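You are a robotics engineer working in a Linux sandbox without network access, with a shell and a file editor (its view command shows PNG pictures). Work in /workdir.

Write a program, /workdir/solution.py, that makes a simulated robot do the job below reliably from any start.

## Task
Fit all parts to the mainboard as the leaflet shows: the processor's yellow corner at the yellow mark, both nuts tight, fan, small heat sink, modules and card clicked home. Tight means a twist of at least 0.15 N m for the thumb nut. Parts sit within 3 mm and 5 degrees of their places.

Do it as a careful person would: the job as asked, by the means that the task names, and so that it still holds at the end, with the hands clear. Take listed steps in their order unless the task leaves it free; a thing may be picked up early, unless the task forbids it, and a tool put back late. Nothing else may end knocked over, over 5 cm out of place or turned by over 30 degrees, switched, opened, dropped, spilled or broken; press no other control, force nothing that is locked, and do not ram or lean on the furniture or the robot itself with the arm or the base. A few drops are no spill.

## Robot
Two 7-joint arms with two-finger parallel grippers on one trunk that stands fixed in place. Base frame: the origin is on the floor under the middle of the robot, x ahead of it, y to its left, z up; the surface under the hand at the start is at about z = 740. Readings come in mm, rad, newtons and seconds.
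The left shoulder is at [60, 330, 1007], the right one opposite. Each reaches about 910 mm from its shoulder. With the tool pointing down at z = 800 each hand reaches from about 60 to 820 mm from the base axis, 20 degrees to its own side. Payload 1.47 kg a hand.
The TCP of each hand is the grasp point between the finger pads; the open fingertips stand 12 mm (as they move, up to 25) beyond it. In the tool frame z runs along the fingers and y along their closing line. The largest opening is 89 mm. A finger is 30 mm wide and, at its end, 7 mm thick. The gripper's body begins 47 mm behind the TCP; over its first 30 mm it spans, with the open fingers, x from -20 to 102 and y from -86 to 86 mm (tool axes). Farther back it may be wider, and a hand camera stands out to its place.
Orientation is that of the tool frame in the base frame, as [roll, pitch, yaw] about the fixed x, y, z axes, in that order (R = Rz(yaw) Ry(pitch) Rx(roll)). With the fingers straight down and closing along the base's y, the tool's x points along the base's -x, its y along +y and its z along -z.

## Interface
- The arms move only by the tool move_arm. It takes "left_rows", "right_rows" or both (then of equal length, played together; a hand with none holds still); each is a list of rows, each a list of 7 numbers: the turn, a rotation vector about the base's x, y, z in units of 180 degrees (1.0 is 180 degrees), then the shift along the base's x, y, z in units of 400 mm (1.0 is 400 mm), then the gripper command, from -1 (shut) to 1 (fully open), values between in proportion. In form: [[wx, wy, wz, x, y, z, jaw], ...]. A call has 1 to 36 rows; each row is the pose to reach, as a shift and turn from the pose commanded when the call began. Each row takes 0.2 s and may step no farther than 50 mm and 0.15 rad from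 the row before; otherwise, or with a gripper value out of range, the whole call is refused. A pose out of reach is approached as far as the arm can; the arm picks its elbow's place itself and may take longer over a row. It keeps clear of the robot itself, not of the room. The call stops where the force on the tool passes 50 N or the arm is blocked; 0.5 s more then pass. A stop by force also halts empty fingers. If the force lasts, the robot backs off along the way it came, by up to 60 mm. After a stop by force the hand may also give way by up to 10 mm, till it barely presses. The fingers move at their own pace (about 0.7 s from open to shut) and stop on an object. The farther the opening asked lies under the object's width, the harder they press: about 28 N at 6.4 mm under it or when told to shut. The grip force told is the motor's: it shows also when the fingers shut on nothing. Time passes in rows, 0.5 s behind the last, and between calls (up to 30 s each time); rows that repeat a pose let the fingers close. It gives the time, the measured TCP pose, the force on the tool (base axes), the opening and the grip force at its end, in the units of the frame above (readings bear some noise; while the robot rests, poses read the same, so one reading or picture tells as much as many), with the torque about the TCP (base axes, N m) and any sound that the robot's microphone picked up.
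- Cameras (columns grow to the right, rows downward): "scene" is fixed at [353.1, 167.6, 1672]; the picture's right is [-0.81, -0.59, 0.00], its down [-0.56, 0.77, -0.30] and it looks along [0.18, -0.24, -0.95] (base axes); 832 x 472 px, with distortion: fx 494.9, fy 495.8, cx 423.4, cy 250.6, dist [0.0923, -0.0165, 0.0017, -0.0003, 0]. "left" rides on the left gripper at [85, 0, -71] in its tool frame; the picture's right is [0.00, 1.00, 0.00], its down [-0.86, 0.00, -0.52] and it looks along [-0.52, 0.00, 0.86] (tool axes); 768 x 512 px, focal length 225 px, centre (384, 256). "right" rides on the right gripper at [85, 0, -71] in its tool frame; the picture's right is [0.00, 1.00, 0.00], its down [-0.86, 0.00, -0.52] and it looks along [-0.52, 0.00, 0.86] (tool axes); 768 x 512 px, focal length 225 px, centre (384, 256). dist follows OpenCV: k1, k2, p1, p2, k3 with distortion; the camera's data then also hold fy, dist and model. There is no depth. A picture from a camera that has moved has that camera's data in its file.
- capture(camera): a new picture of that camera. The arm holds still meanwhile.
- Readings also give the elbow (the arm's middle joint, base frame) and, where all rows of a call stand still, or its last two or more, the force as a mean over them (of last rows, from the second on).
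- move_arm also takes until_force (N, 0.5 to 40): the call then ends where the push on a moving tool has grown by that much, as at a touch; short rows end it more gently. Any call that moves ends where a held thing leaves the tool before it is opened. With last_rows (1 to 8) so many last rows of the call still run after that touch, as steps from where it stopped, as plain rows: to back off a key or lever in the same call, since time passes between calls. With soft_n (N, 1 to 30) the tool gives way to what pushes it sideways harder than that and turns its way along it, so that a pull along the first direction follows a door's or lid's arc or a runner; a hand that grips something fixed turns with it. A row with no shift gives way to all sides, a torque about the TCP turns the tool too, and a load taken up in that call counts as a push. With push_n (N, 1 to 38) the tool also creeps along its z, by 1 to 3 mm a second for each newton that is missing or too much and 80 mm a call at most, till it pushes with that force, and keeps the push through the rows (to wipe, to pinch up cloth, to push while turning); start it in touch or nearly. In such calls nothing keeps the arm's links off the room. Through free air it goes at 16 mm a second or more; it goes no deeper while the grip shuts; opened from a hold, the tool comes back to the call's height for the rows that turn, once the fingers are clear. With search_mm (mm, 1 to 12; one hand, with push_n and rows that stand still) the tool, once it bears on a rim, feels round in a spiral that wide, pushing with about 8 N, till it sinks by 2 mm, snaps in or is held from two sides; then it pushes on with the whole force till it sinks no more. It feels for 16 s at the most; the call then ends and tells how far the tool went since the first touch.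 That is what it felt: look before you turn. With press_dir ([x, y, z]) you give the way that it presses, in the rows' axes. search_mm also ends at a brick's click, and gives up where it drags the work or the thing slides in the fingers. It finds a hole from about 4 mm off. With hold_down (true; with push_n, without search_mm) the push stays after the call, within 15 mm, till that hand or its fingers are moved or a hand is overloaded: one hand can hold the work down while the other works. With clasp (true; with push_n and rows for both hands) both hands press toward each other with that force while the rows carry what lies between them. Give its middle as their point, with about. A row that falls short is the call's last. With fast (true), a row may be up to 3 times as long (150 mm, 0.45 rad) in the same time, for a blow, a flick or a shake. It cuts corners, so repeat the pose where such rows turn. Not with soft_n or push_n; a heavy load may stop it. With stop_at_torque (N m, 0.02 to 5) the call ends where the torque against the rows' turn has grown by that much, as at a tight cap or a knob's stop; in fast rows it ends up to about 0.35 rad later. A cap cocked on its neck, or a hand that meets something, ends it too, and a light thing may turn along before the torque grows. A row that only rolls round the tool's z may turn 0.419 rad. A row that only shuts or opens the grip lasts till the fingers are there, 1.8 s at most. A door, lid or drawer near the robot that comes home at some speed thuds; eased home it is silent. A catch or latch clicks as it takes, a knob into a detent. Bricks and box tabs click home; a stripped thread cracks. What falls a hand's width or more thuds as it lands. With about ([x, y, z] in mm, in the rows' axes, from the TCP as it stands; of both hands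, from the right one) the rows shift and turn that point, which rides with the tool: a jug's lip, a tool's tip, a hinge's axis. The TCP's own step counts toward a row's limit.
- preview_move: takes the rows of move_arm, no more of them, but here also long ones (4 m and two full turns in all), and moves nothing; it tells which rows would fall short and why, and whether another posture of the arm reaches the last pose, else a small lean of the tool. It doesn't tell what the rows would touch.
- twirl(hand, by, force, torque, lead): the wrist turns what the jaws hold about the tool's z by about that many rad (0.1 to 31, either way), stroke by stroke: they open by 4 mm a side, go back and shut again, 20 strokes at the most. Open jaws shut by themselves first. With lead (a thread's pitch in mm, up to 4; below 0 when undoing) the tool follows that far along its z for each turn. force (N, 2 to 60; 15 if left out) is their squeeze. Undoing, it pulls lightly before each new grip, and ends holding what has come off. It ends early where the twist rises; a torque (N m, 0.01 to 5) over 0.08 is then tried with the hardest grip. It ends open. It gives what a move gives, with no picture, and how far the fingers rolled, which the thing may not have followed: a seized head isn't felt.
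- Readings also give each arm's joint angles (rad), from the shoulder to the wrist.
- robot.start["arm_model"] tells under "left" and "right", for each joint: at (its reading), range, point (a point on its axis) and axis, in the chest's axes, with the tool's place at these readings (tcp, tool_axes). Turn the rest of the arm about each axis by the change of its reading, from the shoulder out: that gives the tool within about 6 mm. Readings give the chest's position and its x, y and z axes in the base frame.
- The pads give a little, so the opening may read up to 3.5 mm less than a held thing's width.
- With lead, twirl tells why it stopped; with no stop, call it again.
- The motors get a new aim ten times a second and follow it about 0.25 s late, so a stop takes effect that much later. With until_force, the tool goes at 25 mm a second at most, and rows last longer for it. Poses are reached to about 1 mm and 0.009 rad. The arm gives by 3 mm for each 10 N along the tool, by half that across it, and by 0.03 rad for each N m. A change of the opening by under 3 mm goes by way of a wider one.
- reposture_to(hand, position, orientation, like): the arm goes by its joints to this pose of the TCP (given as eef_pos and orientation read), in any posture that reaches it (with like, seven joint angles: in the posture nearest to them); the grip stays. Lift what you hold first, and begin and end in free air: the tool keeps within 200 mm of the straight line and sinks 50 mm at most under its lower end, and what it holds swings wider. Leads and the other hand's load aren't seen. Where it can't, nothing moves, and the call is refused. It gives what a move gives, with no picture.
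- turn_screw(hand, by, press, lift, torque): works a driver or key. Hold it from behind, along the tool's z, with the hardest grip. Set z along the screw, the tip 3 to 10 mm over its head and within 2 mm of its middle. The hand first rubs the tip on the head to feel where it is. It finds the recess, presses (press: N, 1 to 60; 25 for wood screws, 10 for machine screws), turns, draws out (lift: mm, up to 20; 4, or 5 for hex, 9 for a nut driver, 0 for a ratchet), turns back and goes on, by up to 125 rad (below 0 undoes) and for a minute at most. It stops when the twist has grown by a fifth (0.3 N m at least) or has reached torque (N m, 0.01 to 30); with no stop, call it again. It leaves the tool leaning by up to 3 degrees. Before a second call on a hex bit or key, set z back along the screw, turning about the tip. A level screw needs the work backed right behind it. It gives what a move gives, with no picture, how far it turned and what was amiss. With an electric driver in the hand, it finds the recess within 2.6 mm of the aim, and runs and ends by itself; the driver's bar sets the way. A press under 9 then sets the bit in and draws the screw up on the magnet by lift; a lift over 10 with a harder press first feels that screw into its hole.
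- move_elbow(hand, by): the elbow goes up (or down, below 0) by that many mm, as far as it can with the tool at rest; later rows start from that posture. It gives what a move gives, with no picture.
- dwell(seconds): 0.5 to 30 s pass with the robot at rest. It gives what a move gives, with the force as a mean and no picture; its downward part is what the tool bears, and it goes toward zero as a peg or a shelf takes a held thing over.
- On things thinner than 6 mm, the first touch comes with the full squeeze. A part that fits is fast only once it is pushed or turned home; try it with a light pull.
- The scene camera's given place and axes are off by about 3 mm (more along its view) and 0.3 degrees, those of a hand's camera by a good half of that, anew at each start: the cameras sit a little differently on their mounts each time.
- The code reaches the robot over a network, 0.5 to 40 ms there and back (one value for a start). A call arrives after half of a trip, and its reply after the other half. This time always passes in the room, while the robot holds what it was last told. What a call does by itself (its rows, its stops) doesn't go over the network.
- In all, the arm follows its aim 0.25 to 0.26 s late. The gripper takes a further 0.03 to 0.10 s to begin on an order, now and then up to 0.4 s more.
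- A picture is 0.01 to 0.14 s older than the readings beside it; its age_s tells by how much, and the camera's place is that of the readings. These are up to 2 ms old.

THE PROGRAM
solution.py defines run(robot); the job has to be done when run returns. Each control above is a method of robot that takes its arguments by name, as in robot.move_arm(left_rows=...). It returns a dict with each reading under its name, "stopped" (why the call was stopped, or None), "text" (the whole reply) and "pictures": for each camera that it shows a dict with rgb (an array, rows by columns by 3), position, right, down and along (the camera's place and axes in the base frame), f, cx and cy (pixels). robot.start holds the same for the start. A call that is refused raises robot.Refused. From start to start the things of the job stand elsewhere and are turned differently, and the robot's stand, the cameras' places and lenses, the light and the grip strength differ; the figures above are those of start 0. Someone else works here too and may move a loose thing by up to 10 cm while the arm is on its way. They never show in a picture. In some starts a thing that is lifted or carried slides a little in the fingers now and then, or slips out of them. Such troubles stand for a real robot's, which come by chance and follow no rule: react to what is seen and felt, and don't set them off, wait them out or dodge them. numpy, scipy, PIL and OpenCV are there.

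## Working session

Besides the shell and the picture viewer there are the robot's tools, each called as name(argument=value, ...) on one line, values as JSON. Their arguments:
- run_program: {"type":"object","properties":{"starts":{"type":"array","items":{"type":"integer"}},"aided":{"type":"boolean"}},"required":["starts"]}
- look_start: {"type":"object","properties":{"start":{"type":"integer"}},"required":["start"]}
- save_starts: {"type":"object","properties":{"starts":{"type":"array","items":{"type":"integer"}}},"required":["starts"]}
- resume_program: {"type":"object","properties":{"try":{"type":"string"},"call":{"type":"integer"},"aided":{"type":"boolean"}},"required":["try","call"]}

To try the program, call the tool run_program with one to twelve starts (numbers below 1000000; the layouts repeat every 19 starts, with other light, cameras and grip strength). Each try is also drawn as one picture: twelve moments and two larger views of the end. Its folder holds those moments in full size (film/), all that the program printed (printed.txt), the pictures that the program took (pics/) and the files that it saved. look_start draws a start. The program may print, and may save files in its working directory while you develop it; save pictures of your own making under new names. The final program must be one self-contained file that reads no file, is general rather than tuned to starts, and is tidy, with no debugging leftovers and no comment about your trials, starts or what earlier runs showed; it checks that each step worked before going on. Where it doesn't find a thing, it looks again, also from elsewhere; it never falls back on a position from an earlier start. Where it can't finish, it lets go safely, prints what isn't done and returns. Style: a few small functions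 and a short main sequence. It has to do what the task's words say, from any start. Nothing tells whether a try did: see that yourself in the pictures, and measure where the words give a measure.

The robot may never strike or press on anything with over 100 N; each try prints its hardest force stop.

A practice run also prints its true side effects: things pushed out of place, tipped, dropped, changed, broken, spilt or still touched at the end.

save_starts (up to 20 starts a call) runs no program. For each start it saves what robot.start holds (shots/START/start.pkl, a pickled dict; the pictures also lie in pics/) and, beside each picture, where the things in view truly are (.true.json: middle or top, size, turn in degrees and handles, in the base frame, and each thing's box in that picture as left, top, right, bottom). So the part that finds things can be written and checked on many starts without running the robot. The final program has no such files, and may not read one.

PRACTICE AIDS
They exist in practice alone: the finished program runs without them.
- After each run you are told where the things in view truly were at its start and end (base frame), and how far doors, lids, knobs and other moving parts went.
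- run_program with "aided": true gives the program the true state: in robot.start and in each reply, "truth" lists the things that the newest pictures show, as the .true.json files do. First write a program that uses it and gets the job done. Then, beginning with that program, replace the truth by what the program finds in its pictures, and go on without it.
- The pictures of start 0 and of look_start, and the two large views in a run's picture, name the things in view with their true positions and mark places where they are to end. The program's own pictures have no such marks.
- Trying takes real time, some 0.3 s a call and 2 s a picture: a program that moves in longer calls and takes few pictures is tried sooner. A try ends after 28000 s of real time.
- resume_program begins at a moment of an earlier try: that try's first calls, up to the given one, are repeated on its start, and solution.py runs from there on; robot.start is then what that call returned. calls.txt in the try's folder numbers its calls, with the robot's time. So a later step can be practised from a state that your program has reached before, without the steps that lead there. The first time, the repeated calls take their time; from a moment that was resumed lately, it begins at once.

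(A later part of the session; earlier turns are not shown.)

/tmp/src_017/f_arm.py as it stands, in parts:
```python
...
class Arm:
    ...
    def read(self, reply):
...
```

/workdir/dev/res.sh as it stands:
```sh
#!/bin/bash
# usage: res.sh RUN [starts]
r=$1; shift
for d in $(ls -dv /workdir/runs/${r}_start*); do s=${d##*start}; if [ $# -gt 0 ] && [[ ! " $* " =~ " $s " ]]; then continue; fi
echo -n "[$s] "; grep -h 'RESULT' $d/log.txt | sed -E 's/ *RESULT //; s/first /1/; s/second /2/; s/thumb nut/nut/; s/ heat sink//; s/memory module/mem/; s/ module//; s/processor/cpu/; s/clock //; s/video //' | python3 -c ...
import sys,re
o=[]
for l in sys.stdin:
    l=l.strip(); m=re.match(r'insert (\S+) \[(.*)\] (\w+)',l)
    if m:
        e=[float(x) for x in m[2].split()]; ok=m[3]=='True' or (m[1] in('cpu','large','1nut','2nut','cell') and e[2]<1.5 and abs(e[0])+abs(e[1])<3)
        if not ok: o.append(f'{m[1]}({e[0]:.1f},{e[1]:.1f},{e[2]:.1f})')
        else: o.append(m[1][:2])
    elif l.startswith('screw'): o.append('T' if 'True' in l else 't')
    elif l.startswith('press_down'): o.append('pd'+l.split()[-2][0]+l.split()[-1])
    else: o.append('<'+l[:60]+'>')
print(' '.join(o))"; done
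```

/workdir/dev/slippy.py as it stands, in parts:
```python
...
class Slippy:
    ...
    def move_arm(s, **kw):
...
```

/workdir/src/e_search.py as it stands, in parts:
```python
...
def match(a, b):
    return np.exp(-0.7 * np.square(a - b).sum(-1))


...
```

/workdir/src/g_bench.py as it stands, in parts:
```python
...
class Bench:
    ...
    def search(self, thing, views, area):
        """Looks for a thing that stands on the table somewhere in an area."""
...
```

```bash
cd /workdir; grep -n -E '=====|RESULT screw|torques' -A1 runs/019_start128/log.txt | sed -n 8,40p | cut -c1-120; sed -n 250,262p runs/019_start128/calls.txt | cut -c1-200; cat dev/slippy.py; cat dev/build.sh
```

```text
97-  plan large heat sink 7.6 [r 3.8 w52 tip [0.  0.  7.6] tilt 0 st 606 tw 15] [r 3.7 w52 tip [0.  0.  7.6] tilt 0 st 5
--
178:  ===== large heat sink
179:  ===== first thumb nut
180-  plan first thumb nut 6.3 [r 2.7 w22 tip [ 0.   0.  14.5] tilt 0 st 381 tw -40] [r 3.6 w22 tip [ 0.   0.  14.5] til
--
218:  ===== first thumb nut
219:  ===== second thumb nut
220-  plan second thumb nut 6.1 [r 2.4 w22 tip [ 0.   0.  14.5] tilt 0 st 338 tw -37] [r 3.7 w22 tip [ 0.   0.  14.5] ti
--
261:  ===== second thumb nut
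262:  ===== screw first thumb nut
263-  #171 363s r cross n27  at [600.6 -42.9 865.5] e [-1.  -0.5 -1. ] [ 0.  -0.3 -0.2] f [-0.   0.1  0.1] w 32.8 q7 -2.
--
300:  RESULT screw first thumb nut False
301:  ===== screw second thumb nut
302-  elbow [ 0.24  0.6   0.31  1.53 -0.2   1.04 -2.32] 428.0 [ 0.03 -0.26  0.01 -0.12  0.07  0.03]
--
356:        torques [0.12 0.13 0.15 0.21 0.22 0.26]
357-  #260 524s l screw n1  at [598.5  57.2 821.5] e [-0.1 -0.3  0. ] [ 0.  -0.1  0.6] f [0.1 0.5 0. ] w 32.7 q7 2.03 tw
--
361:  RESULT screw second thumb nut True
362:  ===== screw first thumb nut
363-  #265 531s l cross n15  at [401.8 321.7 959.9] e [ 1.8  1.7 -0.1] [-0.2  0.2 -0.1] f [ 0.  -0.1 -0. ] w 32.7 q7 -0.
--
385:        torques [0.06 0.14 0.16 0.17 0.18 0.18 0.19 0.21 0.21 0.24]
386-  #286 556s r screw n1  at [600.8 -41.9 822.2] e [-0.3  0.4  1.1] [-0.   0.2  0.4] f [ 0.2 -0.4 -0.3] w 33.1 q7 -0.8
--
390:  RESULT screw first thumb nut True
391:  ===== screw second thumb nut
392-  #290 563s r cross n14  at [ 399.5 -319.4  959.7] e [-0.5  0.6 -0.3] [-0.3 -0.1 -0.1] f [-0.4 -0.5 -0.3] w 33.1 q7 
--
420:        torques [0.02 0.07 0.08 0.08 0.09 0.1  0.1  0.13 0.13 0.14 0.16 0.19 0.19 0.2  0.24 0.24]
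250 513.5 s move_arm
251 516.3 s move_arm
252 517.2 s move_arm
253 518.1 s move_arm
254 518.8 s move_arm
255 519.5 s move_arm
256 520.2 s move_arm
257 520.9 s move_arm
258 521.7 s move_arm
259 522.4 s move_arm
260 523.7 s move_arm
261 524.4 s move_arm
262 525.9 s move_arm


STARTS = {492.9: 0, 415.4: 1, 445.6: 2, 425.7: 3, 405.1: 4, 410.9: 5, 428.2: 6, 422.2: 7, 414.0: 8, 422.0: 9, 448.7: 10, 488.5: 11, 436.7: 12, 429.2: 13, 412.0: 14, 461.3: 15, 540.6: 16, 500.9: 17, 441.1: 18}
def which_start(robot):
    x, y, z = robot.start['left_eef_pos']
    return min(STARTS.items(), key=lambda kv: abs(kv[0] - x) + (kv[1] in (7, 9)) * (abs(z - {7: 1032.9, 9: 1018.5}.get(kv[1], z)) > 5))[1]

class Slippy:
    """Practice only: lets a carried part fall in a long move."""
    def __init__(s, robot, seed):
        s.more = 0; s.robot, s.armed, s.rng = robot, False, np.random.default_rng(seed)
    def __getattr__(s, n): return getattr(s.robot, n)
    def move_arm(s, **kw):
        key = 'left_rows' if 'left_rows' in kw else 'right_rows'; rows = kw[key]
        arm = [a for a in _T['bench'].arms if key.startswith(a.name)][0]
        if s.armed and arm.held and len(rows) >= 3 and len(kw) == 1:
            s.armed -= 1
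        else:
            return s.robot.move_arm(**kw)
        if not s.armed:
            k = int(s.rng.integers(len(rows) // 4, len(rows))); n = min(len(rows), k + 6)
            rows = [r[:6] + [min(1, (arm.span + 25) / 44.5 - 1)] if i >= k else r for i, r in enumerate(rows[:n])]
            note('RESULT induced', arm.held.name, k, len(kw[key]))
            s.robot.move_arm(**{key: rows}); _T['calls'] += 1
            rep = dict(s.robot.move_arm(**{key: [[0] * 6 + [-1]]}))
            rep['stopped'] = 'the held thing left the tool'
            if s.more: s.more -= 1; s.armed = int(s.rng.choice([2, 3]))
            return rep
        return s.robot.move_arm(**kw)


def drill(robot, names, tight=False, more=0):
    import traceback
    x = robot.start['left_eef_pos']; robot = Slippy(robot, int(sum(x) * 10) + int(robot.start['pictures']['scene']['rgb'][::9, ::9].sum()))
    bench = Bench(robot); _T['bench'] = bench
    bench.get_bearings()
    last = max(i for i, p in enumerate(bench.parts) if any(n in p.name for n in names))
    for part in bench.parts[:last + 1]:
        if any(n in part.name for n in names): robot.armed = int(robot.rng.choice([1, 2, 3], p=[0.2, 0.6, 0.2])); robot.more = more
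        elif not tight and 'nut' in part.name: continue
        else: robot.armed = 0
        try:
            install(bench, part)
            if tight and 'second thumb' in part.name: tighten(bench, bench.parts[2:4])
        except Exception as e:
            note('RESULT stopped', repr(e)[:80], traceback.format_exc() if not isinstance(e, Trouble) else '')
            for arm in bench.arms: clear_away(bench, arm)
    for arm in bench.arms: arm.park()
#!/bin/sh
cd /workdir; cat src/*.py dev/trace.py $1 > solution.py; python3 -m py_compile solution.py && wc -l solution.py
```

```bash
cd /workdir; sed -n 391,424p runs/019_start128/log.txt | cut -c1-175; sed -n 288,320p runs/019_start128/calls.txt | tr '\n' ';'
```

```text
  ===== screw second thumb nut
  #290 563s r cross n14  at [ 399.5 -319.4  959.7] e [-0.5  0.6 -0.3] [-0.3 -0.1 -0.1] f [-0.4 -0.5 -0.3] w 33.1 q7 0.08 tw 0 st 331  
  #291 568s l cross n23  at [599.7  58.  865.9] e [ 1.3 -0.3 -0.6] [-0.2  0.2 -0.2] f [-0.2 -0.3  0.3] w 32.7 q7 2.98 tw 160 st 539  
  #293 look v034
  judge mainboard [582.1   7.4 740. ] yaw -88.7 tilt [-0.  0.] moved [ 0.4  0.3 -0.   0.  -0.  -0.2] edges 0.78 like 0.64
      truth-est [-0.1 -0.4 -0.5] yaw -89.0 tilt 0
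  #294 573s l screw n13 {'until_force': 6} at [599.8  59.2 822.2] e [0.8 1.4 0.7] [-0.2  0.2 -0.2] f [ 0.6 -0.7  0.9] w 32.7 q7 2.99 tw 160 st 532  
  #295 574s l screw n1  at [598.7  58.  822.4] e [-0.6 -0.4  0.6] [0.2 0.2 0. ] f [-1.5 -1.1  0.5] w 21.5 q7 2.99 tw 160 st 533  
  #296 575s l roll n13 {'stop_at_torque': 0.15} at [599.   57.7 822.3] e [-0.1 -0.5  0.3] [ 0.2 -0.2 61.5] f [ 2.1 -1.7  1. ] w 21.5 q7 2.97 tw 159 st 531  stopped in row 2 (l
  #297 576s l screw n1  at [599.   57.8 822.3] e [0.  0.1 0. ] [-0.  -0.  -0.1] f [ 0.2 -0.5 -0.3] w 32.3 q7 2.97 tw 159 st 531  
  #298 576s l roll n1  at [599.1  57.7 822.3] e [ 0.1 -0.   0. ] [-0.1 -0.  -0.2] f [ 0.4  0.7 -0.5] w 32.3 q7 2.99 tw 160 st 531  
  #299 577s l screw n2 {'until_force': 6} at [598.1  58.  821.6] e [-0.9  0.2  0.1] [-0.  -0.1 -0.1] f [ 0.4  0.  -0.1] w 32.3 q7 2.99 tw 160 st 530  
  #300 578s l screw n1  at [598.5  58.3 821.7] e [-0.1  0.4  0.2] [-0.  -0.1 -0.2] f [0.5 0.2 0.3] w 21.7 q7 2.99 tw 160 st 530  
  #301 579s l roll n1 {'stop_at_torque': 0.3} at [598.6  58.  821.4] e [ 0.  -0.  -0.2] [-0.2 -0.   0.1] f [1.  2.1 0.8] w 21.2 q7 2.85 tw 151 st 530  
  #302 580s l roll n1 {'stop_at_torque': 0.3} at [598.6  58.2 821.5] e [ 0.   0.2 -0. ] [ 0.1  0.3 -0.2] f [ 2.5  0.9 -0.1] w 20.6 q7 2.70 tw 142 st 532  
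  #303 580s l roll n1 {'stop_at_torque': 0.3} at [598.3  58.6 821.3] e [-0.3  0.5 -0.2] [-0.2  0.3 -0.1] f [ 1.6  1.9 -0.4] w 21.7 q7 2.56 tw 134 st 531  
  #304 581s l roll n1 {'stop_at_torque': 0.3} at [598.8  58.1 821.5] e [ 0.3 -0.2  0.1] [-0. -0.  0.] f [1.2 2.1 1.3] w 21.7 q7 2.41 tw 124 st 531  
  #305 582s l roll n1 {'stop_at_torque': 0.3} at [598.8  57.6 821.6] e [ 0.2 -0.6  0.1] [0.  0.1 0.2] f [0.7 0.3 0. ] w 21.1 q7 2.28 tw 115 st 532  
  #306 583s l roll n1 {'stop_at_torque': 0.3} at [598.8  58.3 821.6] e [0.1 0.3 0.1] [-0.1  0.2 -0.3] f [ 1.7  0.3 -0.4] w 21.3 q7 2.14 tw 107 st 531  
  #307 584s l roll n1 {'stop_at_torque': 0.3} at [598.6  58.4 821.7] e [-0.1  0.3  0.2] [ 0.1 -0.2 -0. ] f [2.9 0.  0.7] w 21.4 q7 1.98 tw 97 st 531  
  #308 584s l roll n1 {'stop_at_torque': 0.3} at [598.4  57.2 821.6] e [-0.3 -1.  -0. ] [ 0.4 -0.1  0.1] f [0.9 0.1 1.7] w 21.4 q7 1.84 tw 88 st 533  
  #309 585s l roll n1 {'stop_at_torque': 0.3} at [598.   57.  821.6] e [-0.6 -0.8 -0. ] [ 0.1 -0.1 -0. ] f [ 0.3 -1.4  0.3] w 20.7 q7 1.69 tw 79 st 533  
  #310 586s l roll n1 {'stop_at_torque': 0.3} at [599.1  58.2 821.7] e [0.8 0.7 0.1] [-0.1 -0.2 -0.2] f [-0.2 -1.8  1.8] w 21.4 q7 1.56 tw 70 st 533  
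  #311 586s l roll n1 {'stop_at_torque': 0.3} at [599.6  58.5 821.7] e [1.  0.7 0.1] [-0.2  0.1 -0. ] f [ 1.4 -0.8  0.6] w 21.4 q7 1.41 tw 61 st 532  
  #312 587s l roll n1 {'stop_at_torque': 0.3} at [598.6  57.9 821.7] e [-0.4 -0.2  0. ] [-0.2  0.2  0. ] f [-1.1  0.2  2.1] w 21.1 q7 1.26 tw 52 st 531  
  #313 588s l roll n1 {'stop_at_torque': 0.3} at [599.2  58.2 821.7] e [0.3 0.2 0. ] [-0.2  0.1 -0.1] f [ 0.6 -0.9 -0.4] w 21.2 q7 1.12 tw 43 st 531  
  #314 589s l roll n1 {'stop_at_torque': 0.3} at [598.1  57.7 821.7] e [-0.9 -0.4  0. ] [ 0.2 -0.   0.3] f [ 0.4 -0.4  0.5] w 21.6 q7 0.98 tw 34 st 531  
  #315 589s l roll n1 {'stop_at_torque': 0.3} at [598.6  57.9 821.6] e [-0.  -0.  -0.1] [-0.1 -0.   0.3] f [ 1.  -3.  -0.9] w 21.1 q7 0.83 tw 25 st 531  
  #316 590s l roll n1 {'stop_at_torque': 0.3} at [599.   57.7 821.6] e [ 0.4 -0.2 -0.1] [ 0.2  0.  -0.2] f [ 1.1 -2.1  0.2] w 21.1 q7 0.69 tw 16 st 532  
        torques [0.02 0.07 0.08 0.08 0.09 0.1  0.1  0.13 0.13 0.14 0.16 0.19 0.19 0.2  0.24 0.24]
  #317 591s l screw n1  at [599.   58.4 821.3] e [ 0.2  0.6 -0.3] [0.1 0.  0.4] f [-0.2 -0.3 -0.1] w 33.2 q7 0.68 tw 16 st 532  
  #318 592s l let_go n1  at [599.1  58.4 821.4] e [ 0.2  0.3 -0.1] [0.1 0.  0.2] f [-0.2  0.2 -0. ] w 33.2 q7 0.68 tw 16 st 532  
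  #319 593s l let_go n4  at [598.6  58.2 851.4] e [-0.3  0.1 -0.1] [0.1 0.  0.1] f [-0.2  0.1 -1. ] w 33.2 q7 0.66 tw 16 st 536  
  #320 594s l let_go n2  at [599.4  57.5 867.1] e [ 0.6 -0.5  0.7] [0.  0.  0.1] f [-0.1  0.3  0.6] w 33.2 q7 0.65 tw 16 st 540  
288 558.4 s move_arm;289 559.4 s move_arm;290 562.7 s move_arm;291 567.8 s move_arm;292 568.8 s dwell;293 568.8 s capture;294 572.9 s move_arm;295 574.1 s move_arm;296 574.8 s move_arm;297 575.7 s move_arm;298 576.4 s move_arm;299 577.4 s move_arm;300 578.3 s move_arm;301 579.0 s move_arm;302 579.7 s move_arm;303 580.4 s move_arm;304 581.1 s move_arm;305 582.0 s move_arm;306 582.8 s move_arm;307 583.5 s move_arm;308 584.2 s move_arm;309 585.1 s move_arm;310 585.8 s move_arm;311 586.5 s move_arm;312 587.2 s move_arm;313 587.9 s move_arm;314 588.6 s move_arm;315 589.4 s move_arm;316 590.1 s move_arm;317 591.0 s move_arm;318 591.7 s move_arm;319 593.0 s move_arm;320 593.9 s move_arm;
```

```bash
cd /workdir; cp solution.py /tmp/sol_dev.py; cat > solution.py <<'E'
import numpy as np, math
def run(robot):
    def nut():
        c = robot.capture(camera='left'); th = c.get('truth'); th = th['things'] if isinstance(th, dict) else th
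        return [(t['centre'], t.get('yaw')) for t in th if 'nut' in t['name']]
    print(nut())
    def roll(deg, jaw):
        r = robot.move_arm(left_rows=[[0, 0, -deg / 180, 0, 0, 0, jaw]] * 2)
        return r
    robot.move_arm(left_rows=[[0]*6+[-1]])
    out = []
    for i in range(12):
        r = roll(4, -1); out.append((r['left_torque'][2], r['left_gripper_width']))
    print('fwd', out, nut())
    r = robot.move_arm(left_rows=[[0]*6+[-0.27]])
    r = robot.twirl(hand='left', by=2.0, force=30, torque=0.25, lead=0.8)
    print([l for l in r['text'].split('\n') if not l.startswith(('left', 'right', 'chest'))], r['left_torque'], nut())
    robot.move_arm(left_rows=[[0]*6+[-1]])
    out = []
    for i in range(20):
        r = roll(-4, -1); out.append((r['left_torque'][2], r['left_gripper_width']))
    print('back', out, nut())
E
```

```text
(no output)
```

resume_program(try="019_start128", call=317, aided=true)

```text
start 128: the program ran to its end; ended at 642 s after 40 calls; force stops 0; side effects: mb nut0 is still touched; picture: runs/020_start128/film.png
truly, at the start (base frame, mm): mainboard middle [582.0, 8.0, 762.0], turned -89.0 degrees; processor middle [461.0, -139.0, 761.0], turned -94.0 degrees; large heat sink middle [712.0, -128.0, 755.0], turned -178.0 degrees; clock cell middle [513.0, -140.0, 758.0], turned -94.0 degrees; thumb nut middle [450.0, -193.0, 764.0], turned -94.0 degrees; thumb nut middle [495.0, -195.0, 764.0], turned -94.0 degrees; processor fan middle [630.0, 191.0, 747.0], turned -52.0 degrees; small heat sink middle [737.0, 21.0, 749.0], turned -42.0 degrees; flash module middle [557.0, -169.0, 767.0], turned -94.0 degrees; video card middle [455.0, 155.0, 777.0], turned -10.0 degrees; memory module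 middle [467.0, 226.0, 764.0], turned -10.0 degrees; memory module middle [462.0, 192.0, 764.0], turned -10.0 degrees; card holder middle [462.0, 192.0, 749.0], turned -100.0 degrees; parts holder middle [503.0, -166.0, 751.0], turned -94.0 degrees; blue lead middle [468.0, -323.0, 742.0]; blue plug middle [591.0, -284.0, 746.0], turned -90.0 degrees
truly, at the end (base frame, mm): mainboard middle [582.0, 7.0, 762.0], turned -89.0 degrees; large heat sink middle [600.0, 8.0, 783.0], turned 91.0 degrees; clock cell middle [513.0, -140.0, 758.0], turned -94.0 degrees; thumb nut middle [599.0, 58.0, 789.0], turned 140.0 degrees; thumb nut middle [601.0, -42.0, 790.0], turned -83.0 degrees; processor fan middle [630.0, 191.0, 747.0], turned -52.0 degrees; small heat sink middle [737.0, 21.0, 749.0], turned -42.0 degrees; flash module middle [557.0, -169.0, 767.0], turned -94.0 degrees; video card middle [455.0, 155.0, 777.0], turned -10.0 degrees; memory module middle [467.0, 226.0, 764.0], turned -10.0 degrees; memory module middle [462.0, 192.0, 764.0], turned -10.0 degrees; card holder middle [462.0, 192.0, 749.0], turned -100.0 degrees; blue lead middle [468.0, -323.0, 742.0]; parts holder middle [503.0, -166.0, 751.0], turned -94.0 degrees; red lead middle [467.0, -437.0, 742.0]; blue plug middle [591.0, -284.0, 746.0], turned -90.0 degrees
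[([599.0, 58.0, 789.0], 137.0), ([601.0, -42.0, 790.0], -83.0)]
fwd [(0.07, 20.9), (0.23, 21.2), (0.21, 21.2), (0.18, 21.6), (0.15, 21.6), (0.14, 21.6), (0.09, 21.2), (0.05, 21.2), (0.19, 20.9), (0.28, 20.9), (0.22, 21.8), (0.22, 21.8)] [([599.0, 58.0, 789.0], 137.0), ([601.0, -42.0, 790.0], -83.0)]
['time: 620.0', 'fingers rolled: 0.297', 'strokes: 2', 'stopped: the twist at the wrist rose to the torque asked for'] [0.03, 0.0, 0.0] [([599.0, 58.0, 789.0], 137.0), ([601.0, -42.0, 790.0], -83.0)]
back [(-0.16, 20.8), (-0.23, 21.2), (-0.13, 21.2), (-0.12, 21.5), (-0.14, 21.5), (-0.11, 21.5), (-0.11, 21.4), (0.0, 21.4), (-0.14, 20.9), (-0.26, 21.3), (-0.2, 21.6), (-0.16, 21.6), (-0.17, 21.6), (-0.09, 21.6), (-0.03, 21.2), (-0.11, 21.2), (-0.1, 20.5), (-0.24, 21.3), (-0.11, 21.6), (-0.12, 21.6)] [([599.0, 58.0, 789.0], 140.0), ([601.0, -42.0, 790.0], -83.0)]
```

```bash
cd /workdir; cp /tmp/sol_dev.py solution.py; for d in runs/01[0239]_*; do grep -h torques $d/log.txt | python3 -c "
import sys
o=[]
for l in sys.stdin:
    v=sorted(float(x) for x in l.split('[')[1].split(']')[0].split()); o.append(v[-2:] )
if o: print('$d'[5:],o)"; done; grep -h finger_force -r runs/019_start13*/printed.txt | head -3
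```

```text
019_start128 [[0.22, 0.26], [0.21, 0.24], [0.24, 0.24]]
019_start129 [[0.22, 0.25], [0.21, 0.22], [0.22, 0.28]]
019_start130 [[0.19, 0.23], [0.19, 0.19], [0.2, 0.23]]
019_start131 [[0.24, 0.25], [0.21, 0.22], [0.26, 0.28]]
019_start132 [[0.24, 0.27], [0.23, 0.25], [0.22, 0.22]]
019_start133 [[0.25, 0.26], [0.19, 0.25], [0.22, 0.25]]
```

```bash
cd /workdir; cat > dev/final.py <<'E'
"""Builds the final program: the sources without the lines that only log."""
import glob, re, sys
text = ''.join(open(f).read() for f in sorted(glob.glob('/workdir/src/*.py')))
lines = [l for l in text.split('\n') if not re.match(r"\s*(note\(|trace\(|_T\[)", l)]
text = '\n'.join(lines)
assert not re.search(r'\b(note|trace|truth_of|told|desc)\(|_T\[', text)
open(sys.argv[1] if len(sys.argv) > 1 else '/workdir/solution.py', 'w').write(text)
compile(text, 'solution.py', 'exec')
print(len(lines), 'lines; longest', max(map(len, lines)), '; over 120:', sum(len(l) > 120 for l in lines))
E
python3 dev/final.py /tmp/final.py; awk 'length>120 {print FILENAME": "FNR": "length}' src/*.py | wc -l; python3 -m pyflakes /tmp/final.py 2>&1 | head
```

```text
1575 lines; longest 138 ; over 120: 24
25
python3.13: No module named pyflakes
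```

```bash
cd /workdir; dev/build.sh
```

```text
1640 solution.py
```

run_program(starts=[134,135,136,137,138,139,140,141,142,143,144,145], aided=true)

```text
start 134: the program ran to its end; ended at 874 s after 606 calls; force stops 0; side effects: none; picture: runs/021_start134/film.png
truly, at the start (base frame, mm): mainboard middle [541.0, -25.0, 762.0], turned -87.0 degrees; processor middle [442.0, -175.0, 761.0], turned -111.0 degrees; large heat sink middle [664.0, -225.0, 755.0], turned -6.0 degrees; clock cell middle [491.0, -192.0, 758.0], turned -111.0 degrees; thumb nut middle [415.0, -223.0, 764.0], turned -111.0 degrees; thumb nut middle [457.0, -239.0, 764.0], turned -111.0 degrees; processor fan middle [665.0, 201.0, 747.0], turned -135.0 degrees; small heat sink middle [748.0, 7.0, 749.0], turned 121.0 degrees; flash module middle [524.0, -233.0, 767.0], turned -111.0 degrees; video card middle [526.0, 109.0, 777.0], turned 5.0 degrees; memory module middle [519.0, 181.0, 764.0], turned 5.0 degrees; memory module middle [522.0, 146.0, 764.0], turned 5.0 degrees; parts holder middle [474.0, -214.0, 751.0], turned -111.0 degrees; card holder middle [522.0, 147.0, 749.0], turned -85.0 degrees; blue plug middle [590.0, -334.0, 746.0], turned -90.0 degrees; large red button middle [508.0, 410.0, 755.0], turned -90.0 degrees
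truly, at the end (base frame, mm): mainboard middle [541.0, -25.0, 762.0], turned -87.0 degrees; large heat sink middle [558.0, -24.0, 782.0], turned 94.0 degrees; clock cell middle [595.0, 46.0, 767.0], turned -86.0 degrees; thumb nut middle [556.0, 26.0, 789.0], turned -4.0 degrees; thumb nut middle [562.0, -74.0, 790.0], turned 120.0 degrees; processor fan middle [559.0, -24.0, 800.0], turned -86.0 degrees; small heat sink middle [522.0, 40.0, 766.0], turned -177.0 degrees; flash module middle [603.0, -90.0, 776.0], turned -86.0 degrees; video card middle [610.0, -21.0, 787.0], turned -87.0 degrees; memory module middle [474.0, -29.0, 774.0], turned -87.0 degrees; memory module middle [498.0, -28.0, 773.0], turned -87.0 degrees; blue lead middle [467.0, -373.0, 742.0]; parts holder middle [473.0, -214.0, 751.0], turned -111.0 degrees; red lead middle [467.0, -488.0, 742.0]; blue plug middle [590.0, -334.0, 746.0], turned -90.0 degrees; blue plug middle [590.0, -412.0, 746.0], turned -90.0 degrees

start 135: the program ran to its end; ended at 895 s after 556 calls; force stops 0; side effects: none; picture: runs/021_start135/film.png
truly, at the start (base frame, mm): mainboard middle [565.0, -25.0, 762.0], turned -95.0 degrees; processor middle [424.0, -167.0, 761.0], turned -95.0 degrees; large heat sink middle [636.0, -233.0, 755.0], turned -84.0 degrees; clock cell middle [476.0, -170.0, 758.0], turned -95.0 degrees; thumb nut middle [411.0, -220.0, 764.0], turned -95.0 degrees; thumb nut middle [457.0, -224.0, 764.0], turned -95.0 degrees; processor fan middle [717.0, 125.0, 747.0], turned -82.0 degrees; small heat sink middle [637.0, 175.0, 749.0], turned 163.0 degrees; flash module middle [519.0, -199.0, 767.0], turned -95.0 degrees; video card middle [509.0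, 103.0, 777.0], turned 0.0 degrees; memory module middle [510.0, 176.0, 764.0], turned 0.0 degrees; memory module middle [510.0, 141.0, 764.0], turned 0.0 degrees; parts holder middle [465.0, -195.0, 751.0], turned -95.0 degrees; card holder middle [510.0, 141.0, 749.0], turned -90.0 degrees; blue lead middle [468.0, -373.0, 742.0]; blue plug middle [591.0, -334.0, 746.0], turned -90.0 degrees
truly, at the end (base frame, mm): mainboard middle [563.0, -22.0, 762.0], turned -94.0 degrees; large heat sink middle [580.0, -22.0, 782.0], turned -94.0 degrees; clock cell middle [626.0, 42.0, 766.0], turned -94.0 degrees; thumb nut middle [585.0, 26.0, 789.0], turned -3.0 degrees; thumb nut middle [577.0, -73.0, 790.0], turned 126.0 degrees; processor fan middle [580.0, -22.0, 800.0], turned -5.0 degrees; small heat sink middle [553.0, 45.0, 766.0], turned -95.0 degrees; flash module middle [615.0, -94.0, 776.0], turned -95.0 degrees; video card middle [632.0, -27.0, 786.0], turned -94.0 degrees; memory module middle [496.0, -17.0, 773.0], turned -94.0 degrees; memory module middle [520.0, -19.0, 773.0], turned -94.0 degrees; blue lead middle [468.0, -373.0, 742.0]; large red button middle [508.0, 410.0, 755.0], turned -90.0 degrees; parts holder middle [465.0, -195.0, 751.0], turned -95.0 degrees; large blue button middle [508.0, 470.0, 755.0], turned -90.0 degrees; large green button middle [568.0, 410.0, 755.0], turned -90.0 degrees

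start 136: the program ran to its end; ended at 1132 s after 668 calls; force stops 0; side effects: none; picture: runs/021_start136/film.png
truly, at the start (base frame, mm): mainboard middle [622.0, -76.0, 762.0], turned -96.0 degrees; processor middle [482.0, -233.0, 761.0], turned -113.0 degrees; large heat sink middle [754.0, -252.0, 755.0], turned 47.0 degrees; clock cell middle [530.0, -252.0, 758.0], turned -113.0 degrees; thumb nut middle [453.0, -280.0, 764.0], turned -113.0 degrees; thumb nut middle [495.0, -298.0, 764.0], turned -113.0 degrees; processor fan middle [692.0, 77.0, 747.0], turned -149.0 degrees; small heat sink middle [770.0, 16.0, 749.0], turned 117.0 degrees; flash module middle [562.0, -294.0, 767.0], turned -113.0 degrees; video card middle [529.0, 61.0, 777.0], turned -8.0 degrees; memory module middle [539.0, 133.0, 764.0], turned -8.0 degrees; memory module middle [534.0, 99.0, 764.0], turned -8.0 degrees; card holder middle [534.0, 99.0, 749.0], turned -98.0 degrees; parts holder middle [513.0, -273.0, 751.0], turned -113.0 degrees; large red button middle [558.0, 360.0, 755.0], turned -90.0 degrees; large green button middle [618.0, 360.0, 755.0], turned -90.0 degrees
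truly, at the end (base frame, mm): mainboard middle [621.0, -76.0, 762.0], turned -96.0 degrees; large heat sink middle [638.0, -78.0, 782.0], turned 84.0 degrees; clock cell middle [686.0, -16.0, 766.0], turned -96.0 degrees; thumb nut middle [644.0, -28.0, 789.0], turned -145.0 degrees; thumb nut middle [633.0, -128.0, 790.0], turned 148.0 degrees; processor fan middle [638.0, -78.0, 801.0], turned -96.0 degrees; small heat sink middle [613.0, -9.0, 766.0], turned 83.0 degrees; flash module middle [671.0, -150.0, 775.0], turned -96.0 degrees; video card middle [690.0, -84.0, 786.0], turned -96.0 degrees; memory module middle [554.0, -69.0, 773.0], turned -96.0 degrees; memory module middle [578.0, -72.0, 773.0], turned -96.0 degrees; parts holder middle [511.0, -273.0, 751.0], turned -113.0 degrees; large red button middle [558.0, 360.0, 755.0], turned -90.0 degrees; blue lead middle [518.0, -423.0, 742.0]; large green button middle [618.0, 360.0, 755.0], turned -90.0 degrees; blue plug middle [641.0, -384.0, 746.0], turned -90.0 degrees

start 137: the program ran to its end; ended at 838 s after 547 calls; force stops 0; side effects: none; picture: runs/021_start137/film.png
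truly, at the start (base frame, mm): mainboard middle [544.0, 19.0, 762.0], turned -80.0 degrees; processor middle [448.0, -136.0, 761.0], turned -91.0 degrees; large heat sink middle [679.0, -174.0, 755.0], turned 3.0 degrees; clock cell middle [500.0, -136.0, 758.0], turned -91.0 degrees; thumb nut middle [439.0, -190.0, 764.0], turned -91.0 degrees; thumb nut middle [485.0, -191.0, 764.0], turned -91.0 degrees; processor fan middle [627.0, 181.0, 747.0], turned -25.0 degrees; small heat sink middle [721.0, 148.0, 749.0], turned -57.0 degrees; flash module middle [546.0, -163.0, 767.0], turned -91.0 degrees; video card middle [476.0, 162.0, 777.0], turned -4.0 degrees; memory module middle [481.0, 235.0, 764.0], turned -4.0 degrees; memory module middle [479.0, 200.0, 764.0], turned -4.0 degrees; card holder middle [479.0, 200.0, 749.0], turned -94.0 degrees; parts holder middle [492.0, -161.0, 751.0], turned -91.0 degrees; large red button middle [508.0, 460.0, 755.0], turned -90.0 degrees; large green button middle [568.0, 460.0, 755.0], turned -90.0 degrees
truly, at the end (base frame, mm): mainboard middle [544.0, 19.0, 762.0], turned -80.0 degrees; large heat sink middle [561.0, 22.0, 782.0], turned 101.0 degrees; clock cell middle [588.0, 96.0, 766.0], turned -79.0 degrees; thumb nut middle [552.0, 71.0, 789.0], turned -7.0 degrees; thumb nut middle [570.0, -27.0, 790.0], turned 95.0 degrees; processor fan middle [561.0, 22.0, 800.0], turned 10.0 degrees; small heat sink middle [517.0, 81.0, 766.0], turned 10.0 degrees; flash module middle [613.0, -38.0, 777.0], turned -80.0 degrees; video card middle [612.0, 31.0, 786.0], turned -80.0 degrees; memory module middle [478.0, 7.0, 773.0], turned -80.0 degrees; memory module middle [502.0, 11.0, 773.0], turned -80.0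 degrees; blue lead middle [467.0, -323.0, 742.0]; red lead middle [467.0, -438.0, 742.0]; card holder middle [479.0, 202.0, 749.0], turned -94.0 degrees; large red button middle [508.0, 460.0, 755.0], turned -90.0 degrees; parts holder middle [492.0, -162.0, 751.0], turned -91.0 degrees

start 138: the program ran to its end; ended at 835 s after 544 calls; force stops 0; side effects: none; picture: runs/021_start138/film.png
truly, at the start (base frame, mm): mainboard middle [559.0, -33.0, 762.0], turned -99.0 degrees; processor middle [484.0, -184.0, 761.0], turned -88.0 degrees; large heat sink middle [698.0, -228.0, 755.0], turned 131.0 degrees; clock cell middle [536.0, -181.0, 758.0], turned -88.0 degrees; thumb nut middle [477.0, -238.0, 764.0], turned -88.0 degrees; thumb nut middle [523.0, -237.0, 764.0], turned -88.0 degrees; processor fan middle [618.0, 135.0, 747.0], turned 126.0 degrees; small heat sink middle [738.0, 63.0, 749.0], turned -83.0 degrees; flash module middle [583.0, -205.0, 767.0], turned -88.0 degrees; video card middle [481.0, 105.0, 777.0], turned -1.0 degrees; memory module middle [482.0, 178.0, 764.0], turned -1.0 degrees; memory module middle [482.0, 143.0, 764.0], turned -1.0 degrees; parts holder middle [529.0, -207.0, 751.0], turned -88.0 degrees; blue plug middle [591.0, -334.0, 746.0], turned -90.0 degrees; card holder middle [482.0, 143.0, 749.0], turned -91.0 degrees; blue lead middle [468.0, -373.0, 742.0]
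truly, at the end (base frame, mm): mainboard middle [559.0, -33.0, 762.0], turned -99.0 degrees; large heat sink middle [577.0, -36.0, 782.0], turned 81.0 degrees; clock cell middle [626.0, 26.0, 766.0], turned -99.0 degrees; thumb nut middle [584.0, 13.0, 789.0], turned -113.0 degrees; thumb nut middle [569.0, -85.0, 790.0], turned -111.0 degrees; processor fan middle [577.0, -36.0, 801.0], turned 171.0 degrees; small heat sink middle [554.0, 34.0, 766.0], turned -9.0 degrees; flash module middle [606.0, -109.0, 776.0], turned -98.0 degrees; video card middle [628.0, -44.0, 787.0], turned -98.0 degrees; memory module middle [493.0, -23.0, 773.0], turned -99.0 degrees; memory module middle [517.0, -27.0, 773.0], turned -99.0 degrees; blue lead middle [468.0, -373.0, 742.0]; large red button middle [508.0, 410.0, 755.0], turned -90.0 degrees; parts holder middle [528.0, -207.0, 751.0], turned -88.0 degrees; large green button middle [568.0, 410.0, 755.0], turned -90.0 degrees; blue plug middle [591.0, -334.0, 746.0], turned -90.0 degrees

start 139: the program ran to its end; ended at 904 s after 568 calls; force stops 0; side effects: none; picture: runs/021_start139/film.png
truly, at the start (base frame, mm): mainboard middle [600.0, -29.0, 762.0], turned -86.0 degrees; processor middle [421.0, -209.0, 761.0], turned -80.0 degrees; large heat sink middle [659.0, -221.0, 755.0], turned -137.0 degrees; clock cell middle [471.0, -198.0, 758.0], turned -80.0 degrees; thumb nut middle [422.0, -264.0, 764.0], turned -80.0 degrees; thumb nut middle [467.0, -256.0, 764.0], turned -80.0 degrees; processor fan middle [734.0, 161.0, 747.0], turned 95.0 degrees; small heat sink middle [741.0, 25.0, 749.0], turned 78.0 degrees; flash module middle [521.0, -216.0, 767.0], turned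 -80.0 degrees; video card middle [484.0, 118.0, 777.0], turned -3.0 degrees; memory module middle [488.0, 190.0, 764.0], turned -3.0 degrees; memory module middle [486.0, 155.0, 764.0], turned -3.0 degrees; blue plug middle [591.0, -334.0, 746.0], turned -90.0 degrees; blue plug middle [591.0, -412.0, 746.0], turned -90.0 degrees; parts holder middle [468.0, -225.0, 751.0], turned -80.0 degrees; blue lead middle [468.0, -373.0, 742.0]
truly, at the end (base frame, mm): mainboard middle [597.0, -30.0, 762.0], turned -85.0 degrees; large heat sink middle [616.0, -27.0, 782.0], turned -85.0 degrees; clock cell middle [650.0, 43.0, 766.0], turned -85.0 degrees; thumb nut middle [611.0, 22.0, 789.0], turned -8.0 degrees; thumb nut middle [619.0, -78.0, 790.0], turned 27.0 degrees; processor fan middle [616.0, -27.0, 800.0], turned -174.0 degrees; small heat sink middle [577.0, 35.0, 766.0], turned 94.0 degrees; flash module middle [660.0, -93.0, 776.0], turned -85.0 degrees; video card middle [666.0, -24.0, 786.0], turned -85.0 degrees; memory module middle [530.0, -35.0, 773.0], turned -85.0 degrees; memory module middle [554.0, -33.0, 773.0], turned -85.0 degrees; blue lead middle [468.0, -373.0, 742.0]; parts holder middle [468.0, -225.0, 751.0], turned -80.0 degrees; large green button middle [568.0, 410.0, 755.0], turned -90.0 degrees; blue plug middle [591.0, -334.0, 746.0], turned -90.0 degrees; red lead middle [467.0, -487.0, 742.0]

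start 140: the program ran to its end; ended at 858 s after 581 calls; force stops 0; side effects: none; picture: runs/021_start140/film.png
truly, at the start (base frame, mm): mainboard middle [588.0, -36.0, 762.0], turned -91.0 degrees; processor middle [446.0, -191.0, 761.0], turned -98.0 degrees; large heat sink middle [680.0, -213.0, 755.0], turned 79.0 degrees; clock cell middle [497.0, -196.0, 758.0], turned -98.0 degrees; thumb nut middle [430.0, -243.0, 764.0], turned -98.0 degrees; thumb nut middle [476.0, -250.0, 764.0], turned -98.0 degrees; processor fan middle [699.0, 161.0, 747.0], turned -7.0 degrees; small heat sink middle [657.0, 86.0, 749.0], turned -74.0 degrees; flash module middle [539.0, -228.0, 767.0], turned -98.0 degrees; video card middle [528.0, 103.0, 777.0], turned -9.0 degrees; memory module middle [539.0, 175.0, 764.0], turned -9.0 degrees; memory module middle [534.0, 140.0, 764.0], turned -9.0 degrees; card holder middle [534.0, 141.0, 749.0], turned -99.0 degrees; parts holder middle [486.0, -221.0, 751.0], turned -98.0 degrees; large red button middle [508.0, 410.0, 755.0], turned -90.0 degrees; large green button middle [568.0, 410.0, 755.0], turned -90.0 degrees
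truly, at the end (base frame, mm): mainboard middle [587.0, -37.0, 762.0], turned -91.0 degrees; large heat sink middle [605.0, -36.0, 782.0], turned 89.0 degrees; clock cell middle [646.0, 31.0, 766.0], turned -91.0 degrees; thumb nut middle [606.0, 13.0, 789.0], turned 39.0 degrees; thumb nut middle [604.0, -87.0, 790.0], turned 169.0 degrees; processor fan middle [605.0, -36.0, 800.0], turned 89.0 degrees; small heat sink middle [573.0, 29.0, 766.0], turned -91.0 degrees; flash module middle [644.0, -106.0, 776.0], turned -91.0 degrees; video card middle [656.0, -38.0, 786.0], turned -91.0 degrees; memory module middle [520.0, -36.0, 773.0], turned -91.0 degrees; memory module middle [544.0, -36.0, 773.0], turned -91.0 degrees; blue lead middle [468.0, -373.0, 742.0]; large red button middle [508.0, 410.0, 755.0], turned -90.0 degrees; parts holder middle [486.0, -221.0, 751.0], turned -98.0 degrees; large green button middle [568.0, 410.0, 755.0], turned -90.0 degrees; red lead middle [467.0, -487.0, 742.0]

start 141: the program ran to its end; ended at 819 s after 549 calls; force stops 0; side effects: none; picture: runs/021_start141/film.png
truly, at the start (base frame, mm): mainboard middle [662.0, 79.0, 762.0], turned -92.0 degrees; processor middle [539.0, -97.0, 761.0], turned -71.0 degrees; large heat sink middle [781.0, -75.0, 755.0], turned -163.0 degrees; clock cell middle [588.0, -78.0, 758.0], turned -71.0 degrees; thumb nut middle [549.0, -151.0, 764.0], turned -71.0 degrees; thumb nut middle [592.0, -136.0, 764.0], turned -71.0 degrees; processor fan middle [788.0, 231.0, 747.0], turned -162.0 degrees; small heat sink middle [723.0, 213.0, 749.0], turned 179.0 degrees; flash module middle [640.0, -88.0, 767.0], turned -71.0 degrees; video card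 middle [597.0, 218.0, 777.0], turned -8.0 degrees; memory module middle [607.0, 290.0, 764.0], turned -8.0 degrees; memory module middle [602.0, 256.0, 764.0], turned -8.0 degrees; parts holder middle [588.0, -106.0, 751.0], turned -71.0 degrees; card holder middle [602.0, 256.0, 749.0], turned -98.0 degrees; blue lead middle [567.0, -273.0, 742.0]; blue plug middle [690.0, -234.0, 746.0], turned -90.0 degrees
truly, at the end (base frame, mm): mainboard middle [661.0, 79.0, 762.0], turned -92.0 degrees; large heat sink middle [679.0, 78.0, 782.0], turned -92.0 degrees; clock cell middle [722.0, 144.0, 766.0], turned -92.0 degrees; thumb nut middle [681.0, 128.0, 789.0], turned 0.0 degrees; thumb nut middle [677.0, 28.0, 790.0], turned 164.0 degrees; processor fan middle [679.0, 78.0, 799.0], turned 178.0 degrees; small heat sink middle [649.0, 145.0, 766.0], turned 178.0 degrees; flash module middle [717.0, 9.0, 775.0], turned -92.0 degrees; video card middle [731.0, 76.0, 786.0], turned -92.0 degrees; memory module middle [595.0, 82.0, 773.0], turned -92.0 degrees; memory module middle [618.0, 81.0, 773.0], turned -92.0 degrees; blue lead middle [567.0, -273.0, 742.0]; red lead middle [567.0, -388.0, 742.0]; card holder middle [602.0, 257.0, 749.0], turned -97.0 degrees; large red button middle [608.0, 510.0, 755.0], turned -90.0 degrees; blue plug middle [690.0, -312.0, 746.0], turned -90.0 degrees

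start 142: the program ran to its end; ended at 869 s after 544 calls; force stops 0; side effects: none; picture: runs/021_start142/film.png
truly, at the start (base frame, mm): mainboard middle [624.0, 24.0, 762.0], turned -92.0 degrees; processor middle [504.0, -170.0, 761.0], turned -97.0 degrees; large heat sink middle [711.0, -166.0, 755.0], turned 38.0 degrees; clock cell middle [556.0, -174.0, 758.0], turned -97.0 degrees; thumb nut middle [489.0, -223.0, 764.0], turned -97.0 degrees; thumb nut middle [535.0, -228.0, 764.0], turned -97.0 degrees; processor fan middle [744.0, 211.0, 747.0], turned 102.0 degrees; small heat sink middle [791.0, -11.0, 749.0], turned 158.0 degrees; flash module middle [598.0, -205.0, 767.0], turned -97.0 degrees; video card middle [613.0, 175.0, 777.0], turned -1.0 degrees; memory module middle [614.0, 248.0, 764.0], turned -1.0 degrees; memory module middle [614.0, 213.0, 764.0], turned -1.0 degrees; parts holder middle [545.0, -199.0, 751.0], turned -97.0 degrees; blue lead middle [518.0, -323.0, 742.0]; blue plug middle [641.0, -284.0, 746.0], turned -90.0 degrees; blue plug middle [641.0, -362.0, 746.0], turned -90.0 degrees
truly, at the end (base frame, mm): mainboard middle [621.0, 26.0, 762.0], turned -91.0 degrees; large heat sink middle [638.0, 27.0, 782.0], turned 89.0 degrees; clock cell middle [680.0, 93.0, 766.0], turned -91.0 degrees; thumb nut middle [640.0, 76.0, 789.0], turned 31.0 degrees; thumb nut middle [638.0, -24.0, 790.0], turned 161.0 degrees; processor fan middle [638.0, 27.0, 800.0], turned 178.0 degrees; small heat sink middle [607.0, 92.0, 766.0], turned 179.0 degrees; flash module middle [678.0, -43.0, 777.0], turned -91.0 degrees; video card middle [691.0, 25.0, 786.0], turned -91.0 degrees; memory module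 middle [554.0, 27.0, 773.0], turned -91.0 degrees; memory module middle [578.0, 27.0, 774.0], turned -91.0 degrees; blue lead middle [518.0, -323.0, 742.0]; red lead middle [517.0, -437.0, 742.0]; parts holder middle [544.0, -199.0, 751.0], turned -97.0 degrees; large red button middle [558.0, 460.0, 755.0], turned -90.0 degrees; blue plug middle [641.0, -284.0, 746.0], turned -90.0 degrees

start 143: the program ran to its end; ended at 907 s after 592 calls; force stops 0; side effects: none; picture: runs/021_start143/film.png
truly, at the start (base frame, mm): mainboard middle [597.0, 58.0, 762.0], turned -86.0 degrees; processor middle [504.0, -95.0, 761.0], turned -84.0 degrees; large heat sink middle [756.0, 6.0, 755.0], turned 107.0 degrees; clock cell middle [556.0, -87.0, 758.0], turned -84.0 degrees; thumb nut middle [502.0, -149.0, 764.0], turned -84.0 degrees; thumb nut middle [548.0, -144.0, 764.0], turned -84.0 degrees; processor fan middle [771.0, 231.0, 747.0], turned 26.0 degrees; small heat sink middle [783.0, 167.0, 749.0], turned 2.0 degrees; flash module middle [604.0, -108.0, 767.0], turned -84.0 degrees; video card middle [601.0, 214.0, 777.0], turned -8.0 degrees; memory module middle [611.0, 286.0, 764.0], turned -8.0 degrees; memory module middle [606.0, 251.0, 764.0], turned -8.0 degrees; parts holder middle [551.0, -114.0, 751.0], turned -84.0 degrees; blue lead middle [517.0, -273.0, 742.0]; blue plug middle [640.0, -234.0, 746.0], turned -90.0 degrees; blue plug middle [640.0, -312.0, 746.0], turned -90.0 degrees
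truly, at the end (base frame, mm): mainboard middle [597.0, 58.0, 762.0], turned -86.0 degrees; large heat sink middle [615.0, 60.0, 782.0], turned 94.0 degrees; clock cell middle [649.0, 129.0, 766.0], turned -86.0 degrees; thumb nut middle [611.0, 109.0, 789.0], turned 72.0 degrees; thumb nut middle [618.0, 9.0, 790.0], turned 107.0 degrees; processor fan middle [615.0, 60.0, 800.0], turned 94.0 degrees; small heat sink middle [577.0, 122.0, 766.0], turned 4.0 degrees; flash module middle [660.0, -6.0, 776.0], turned -86.0 degrees; video card middle [666.0, 63.0, 786.0], turned -86.0 degrees; memory module middle [530.0, 53.0, 773.0], turned -86.0 degrees; memory module middle [555.0, 54.0, 773.0], turned -86.0 degrees; blue lead middle [517.0, -273.0, 742.0]; red lead middle [517.0, -388.0, 742.0]; card holder middle [606.0, 250.0, 749.0], turned -99.0 degrees; blue plug middle [640.0, -312.0, 746.0], turned -90.0 degrees; red plug middle [640.0, -349.0, 746.0], turned -90.0 degrees

start 144: the program ran to its end; ended at 842 s after 568 calls; force stops 0; side effects: none; picture: runs/021_start144/film.png
truly, at the start (base frame, mm): mainboard middle [597.0, -83.0, 762.0], turned -98.0 degrees; processor middle [423.0, -249.0, 761.0], turned -96.0 degrees; large heat sink middle [739.0, -269.0, 755.0], turned -98.0 degrees; clock cell middle [474.0, -252.0, 758.0], turned -96.0 degrees; thumb nut middle [409.0, -302.0, 764.0], turned -96.0 degrees; thumb nut middle [455.0, -307.0, 764.0], turned -96.0 degrees; processor fan middle [733.0, 116.0, 747.0], turned 38.0 degrees; small heat sink middle [753.0, -22.0, 749.0], turned 71.0 degrees; flash module middle [518.0, -282.0, 767.0], turned -96.0 degrees; video card middle [581.0, 59.0, 777.0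], turned -4.0 degrees; memory module middle [586.0, 132.0, 764.0], turned -4.0 degrees; memory module middle [584.0, 97.0, 764.0], turned -4.0 degrees; parts holder middle [464.0, -277.0, 751.0], turned -96.0 degrees; blue plug middle [591.0, -384.0, 746.0], turned -90.0 degrees; blue lead middle [468.0, -423.0, 742.0]; blue plug middle [591.0, -462.0, 746.0], turned -90.0 degrees
truly, at the end (base frame, mm): mainboard middle [593.0, -79.0, 762.0], turned -97.0 degrees; large heat sink middle [612.0, -80.0, 782.0], turned -97.0 degrees; clock cell middle [659.0, -17.0, 766.0], turned -97.0 degrees; thumb nut middle [617.0, -31.0, 789.0], turned -25.0 degrees; thumb nut middle [606.0, -131.0, 790.0], turned 111.0 degrees; processor fan middle [612.0, -80.0, 800.0], turned 174.0 degrees; small heat sink middle [586.0, -11.0, 766.0], turned 83.0 degrees; flash module middle [643.0, -153.0, 776.0], turned -96.0 degrees; video card middle [662.0, -87.0, 786.0], turned -97.0 degrees; memory module middle [527.0, -71.0, 773.0], turned -97.0 degrees; memory module middle [552.0, -74.0, 774.0], turned -97.0 degrees; parts holder middle [464.0, -277.0, 751.0], turned -95.0 degrees; large red button middle [508.0, 360.0, 755.0], turned -90.0 degrees; blue lead middle [468.0, -423.0, 742.0]; large blue button middle [508.0, 420.0, 755.0], turned -90.0 degrees; large green button middle [568.0, 360.0, 755.0], turned -90.0 degrees

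start 145: the program ran to its end; ended at 901 s after 576 calls; force stops 0; side effects: none; picture: runs/021_start145/film.png
truly, at the start (base frame, mm): mainboard middle [566.0, -16.0, 762.0], turned -90.0 degrees; processor middle [457.0, -175.0, 761.0], turned -78.0 degrees; large heat sink middle [676.0, -200.0, 755.0], turned -92.0 degrees; clock cell middle [507.0, -163.0, 758.0], turned -78.0 degrees; thumb nut middle [460.0, -230.0, 764.0], turned -78.0 degrees; thumb nut middle [505.0, -220.0, 764.0], turned -78.0 degrees; processor fan middle [732.0, 124.0, 747.0], turned 153.0 degrees; small heat sink middle [736.0, 17.0, 749.0], turned -45.0 degrees; flash module middle [558.0, -179.0, 767.0], turned -78.0 degrees; video card middle [521.0, 105.0, 777.0], turned -3.0 degrees; memory module middle [525.0, 178.0, 764.0], turned -3.0 degrees; memory module middle [523.0, 143.0, 764.0], turned -3.0 degrees; parts holder middle [505.0, -190.0, 751.0], turned -78.0 degrees; card holder middle [523.0, 143.0, 749.0], turned -93.0 degrees; large red button middle [508.0, 410.0, 755.0], turned -90.0 degrees; large green button middle [568.0, 410.0, 755.0], turned -90.0 degrees
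truly, at the end (base frame, mm): mainboard middle [566.0, -17.0, 762.0], turned -90.0 degrees; large heat sink middle [584.0, -16.0, 782.0], turned -90.0 degrees; clock cell middle [623.0, 52.0, 766.0], turned -90.0 degrees; thumb nut middle [584.0, 33.0, 789.0], turned 19.0 degrees; thumb nut middle [584.0, -67.0, 790.0], turned 142.0 degrees; processor fan middle [584.0, -16.0, 799.0], turned -90.0 degrees; small heat sink middle [551.0, 49.0, 766.0], turned 1.0 degrees; flash module middle [624.0, -84.0, 776.0], turned -90.0 degrees; video card middle [635.0, -16.0, 786.0], turned -89.0 degrees; memory module middle [499.0, -17.0, 773.0], turned -90.0 degrees; memory module middle [523.0, -17.0, 773.0], turned -89.0 degrees; blue lead middle [467.0, -373.0, 742.0]; large red button middle [508.0, 410.0, 755.0], turned -90.0 degrees; parts holder middle [505.0, -190.0, 751.0], turned -79.0 degrees; large green button middle [568.0, 410.0, 755.0], turned -90.0 degrees; red lead middle [467.0, -488.0, 742.0]
```

```bash
cd /workdir; dev/res.sh 021; ls runs/021_start134/film runs/021_start134/pics | head -30; cat runs/021_start*/printed.txt
```

```text
[134] cp pdF-0.1 la 1n 2nut(-0.5,0.3,4.8) 2n t T T T fa sm fl ce ca 1mem(0.8,0.2,-0.0) 1mem(0.6,0.3,-0.3) 1m 2m
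[135] cp pdF-0.1 <found large [ 712.1 -221.1  739.7] yaw -84.2 tilt [-0.  0.] > la 1n 2n t T T T fan(0.3,-0.4,5.4) fa sm fl ce ca 1m 2m
[136] cp pdF-0.2 large(2.1,4.2,15.2) la 1n 2n t T T T fa <found small [770.1  16.4 740. ] yaw 26.7 tilt [-0. -0.] 1.64> sm fl ce ca 1mem(0.5,0.3,0.8) 1m 2m
[137] cp pdF-0.0 la 1n 2n t T T T fa sm fl ce ca 1m 2m
[138] cp pdF-0.0 la 1n 2n t T T T fa sm fl ce ca 1m 2m
[139] <lost the cpu slipped out of the fingers> <found cpu [616.  -27.8 761. ] yaw -84.6 tilt [-0.2  0.2] 0.9> pdF-0.2 la 1n 2n t T T T fa sm fl ce ca 1m 2mem(0.7,0.1,0.6) 2m
[140] cp pdF-0.4 la 1n 2n t T T T fa sm fl ce ca 1mem(0.6,0.1,2.3) 1mem(0.4,0.1,2.0) 1m 2m
[141] cp pdF-0.0 la 1n 2n t T T T fa sm fl ce ca 1m 2mem(0.5,0.2,2.8) 2mem(0.2,0.1,2.4) 2m
[142] cp pdF-0.1 la 1n 2n t T T T fa sm fl ce ca 1m 2m
[143] cp pdF-0.1 la <found large [615.1  59.9 767. ] yaw -85.8 tilt [ 0.2 -0.2] 0> 1n 2n t T T T fan(0.5,-0.8,3.8) fa sm fl ce ca 1m 2m
[144] cp pdF-0.2 la 1n 2n t T T T fa sm fl ce ca 1m 2mem(0.6,0.5,-1.3) 2mem(0.4,0.4,-1.6) 2m
[145] cp pdF-0.2 large(0.1,0.2,5.0) large(-1.0,-1.0,5.5) large(0.4,0.5,4.9) la 1n 2n t T T T fa sm fl ce ca 1m 2m
runs/021_start134/film:
00_0s.png
01_23s.png
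02_87s.png
03_125s.png
04_159s.png
05_204s.png
06_279s.png
07_346s.png
08_431s.png
09_536s.png
10_715s.png
11_874s.png

runs/021_start134/pics:
000_left.json
000_left.png
000_right.json
000_right.png
000_scene.json
000_scene.png
009_right.json
009_right.png
013_right.json
013_right.png
021_left.json
021_left.png
025_left.json
025_left.png
029_left.json
```

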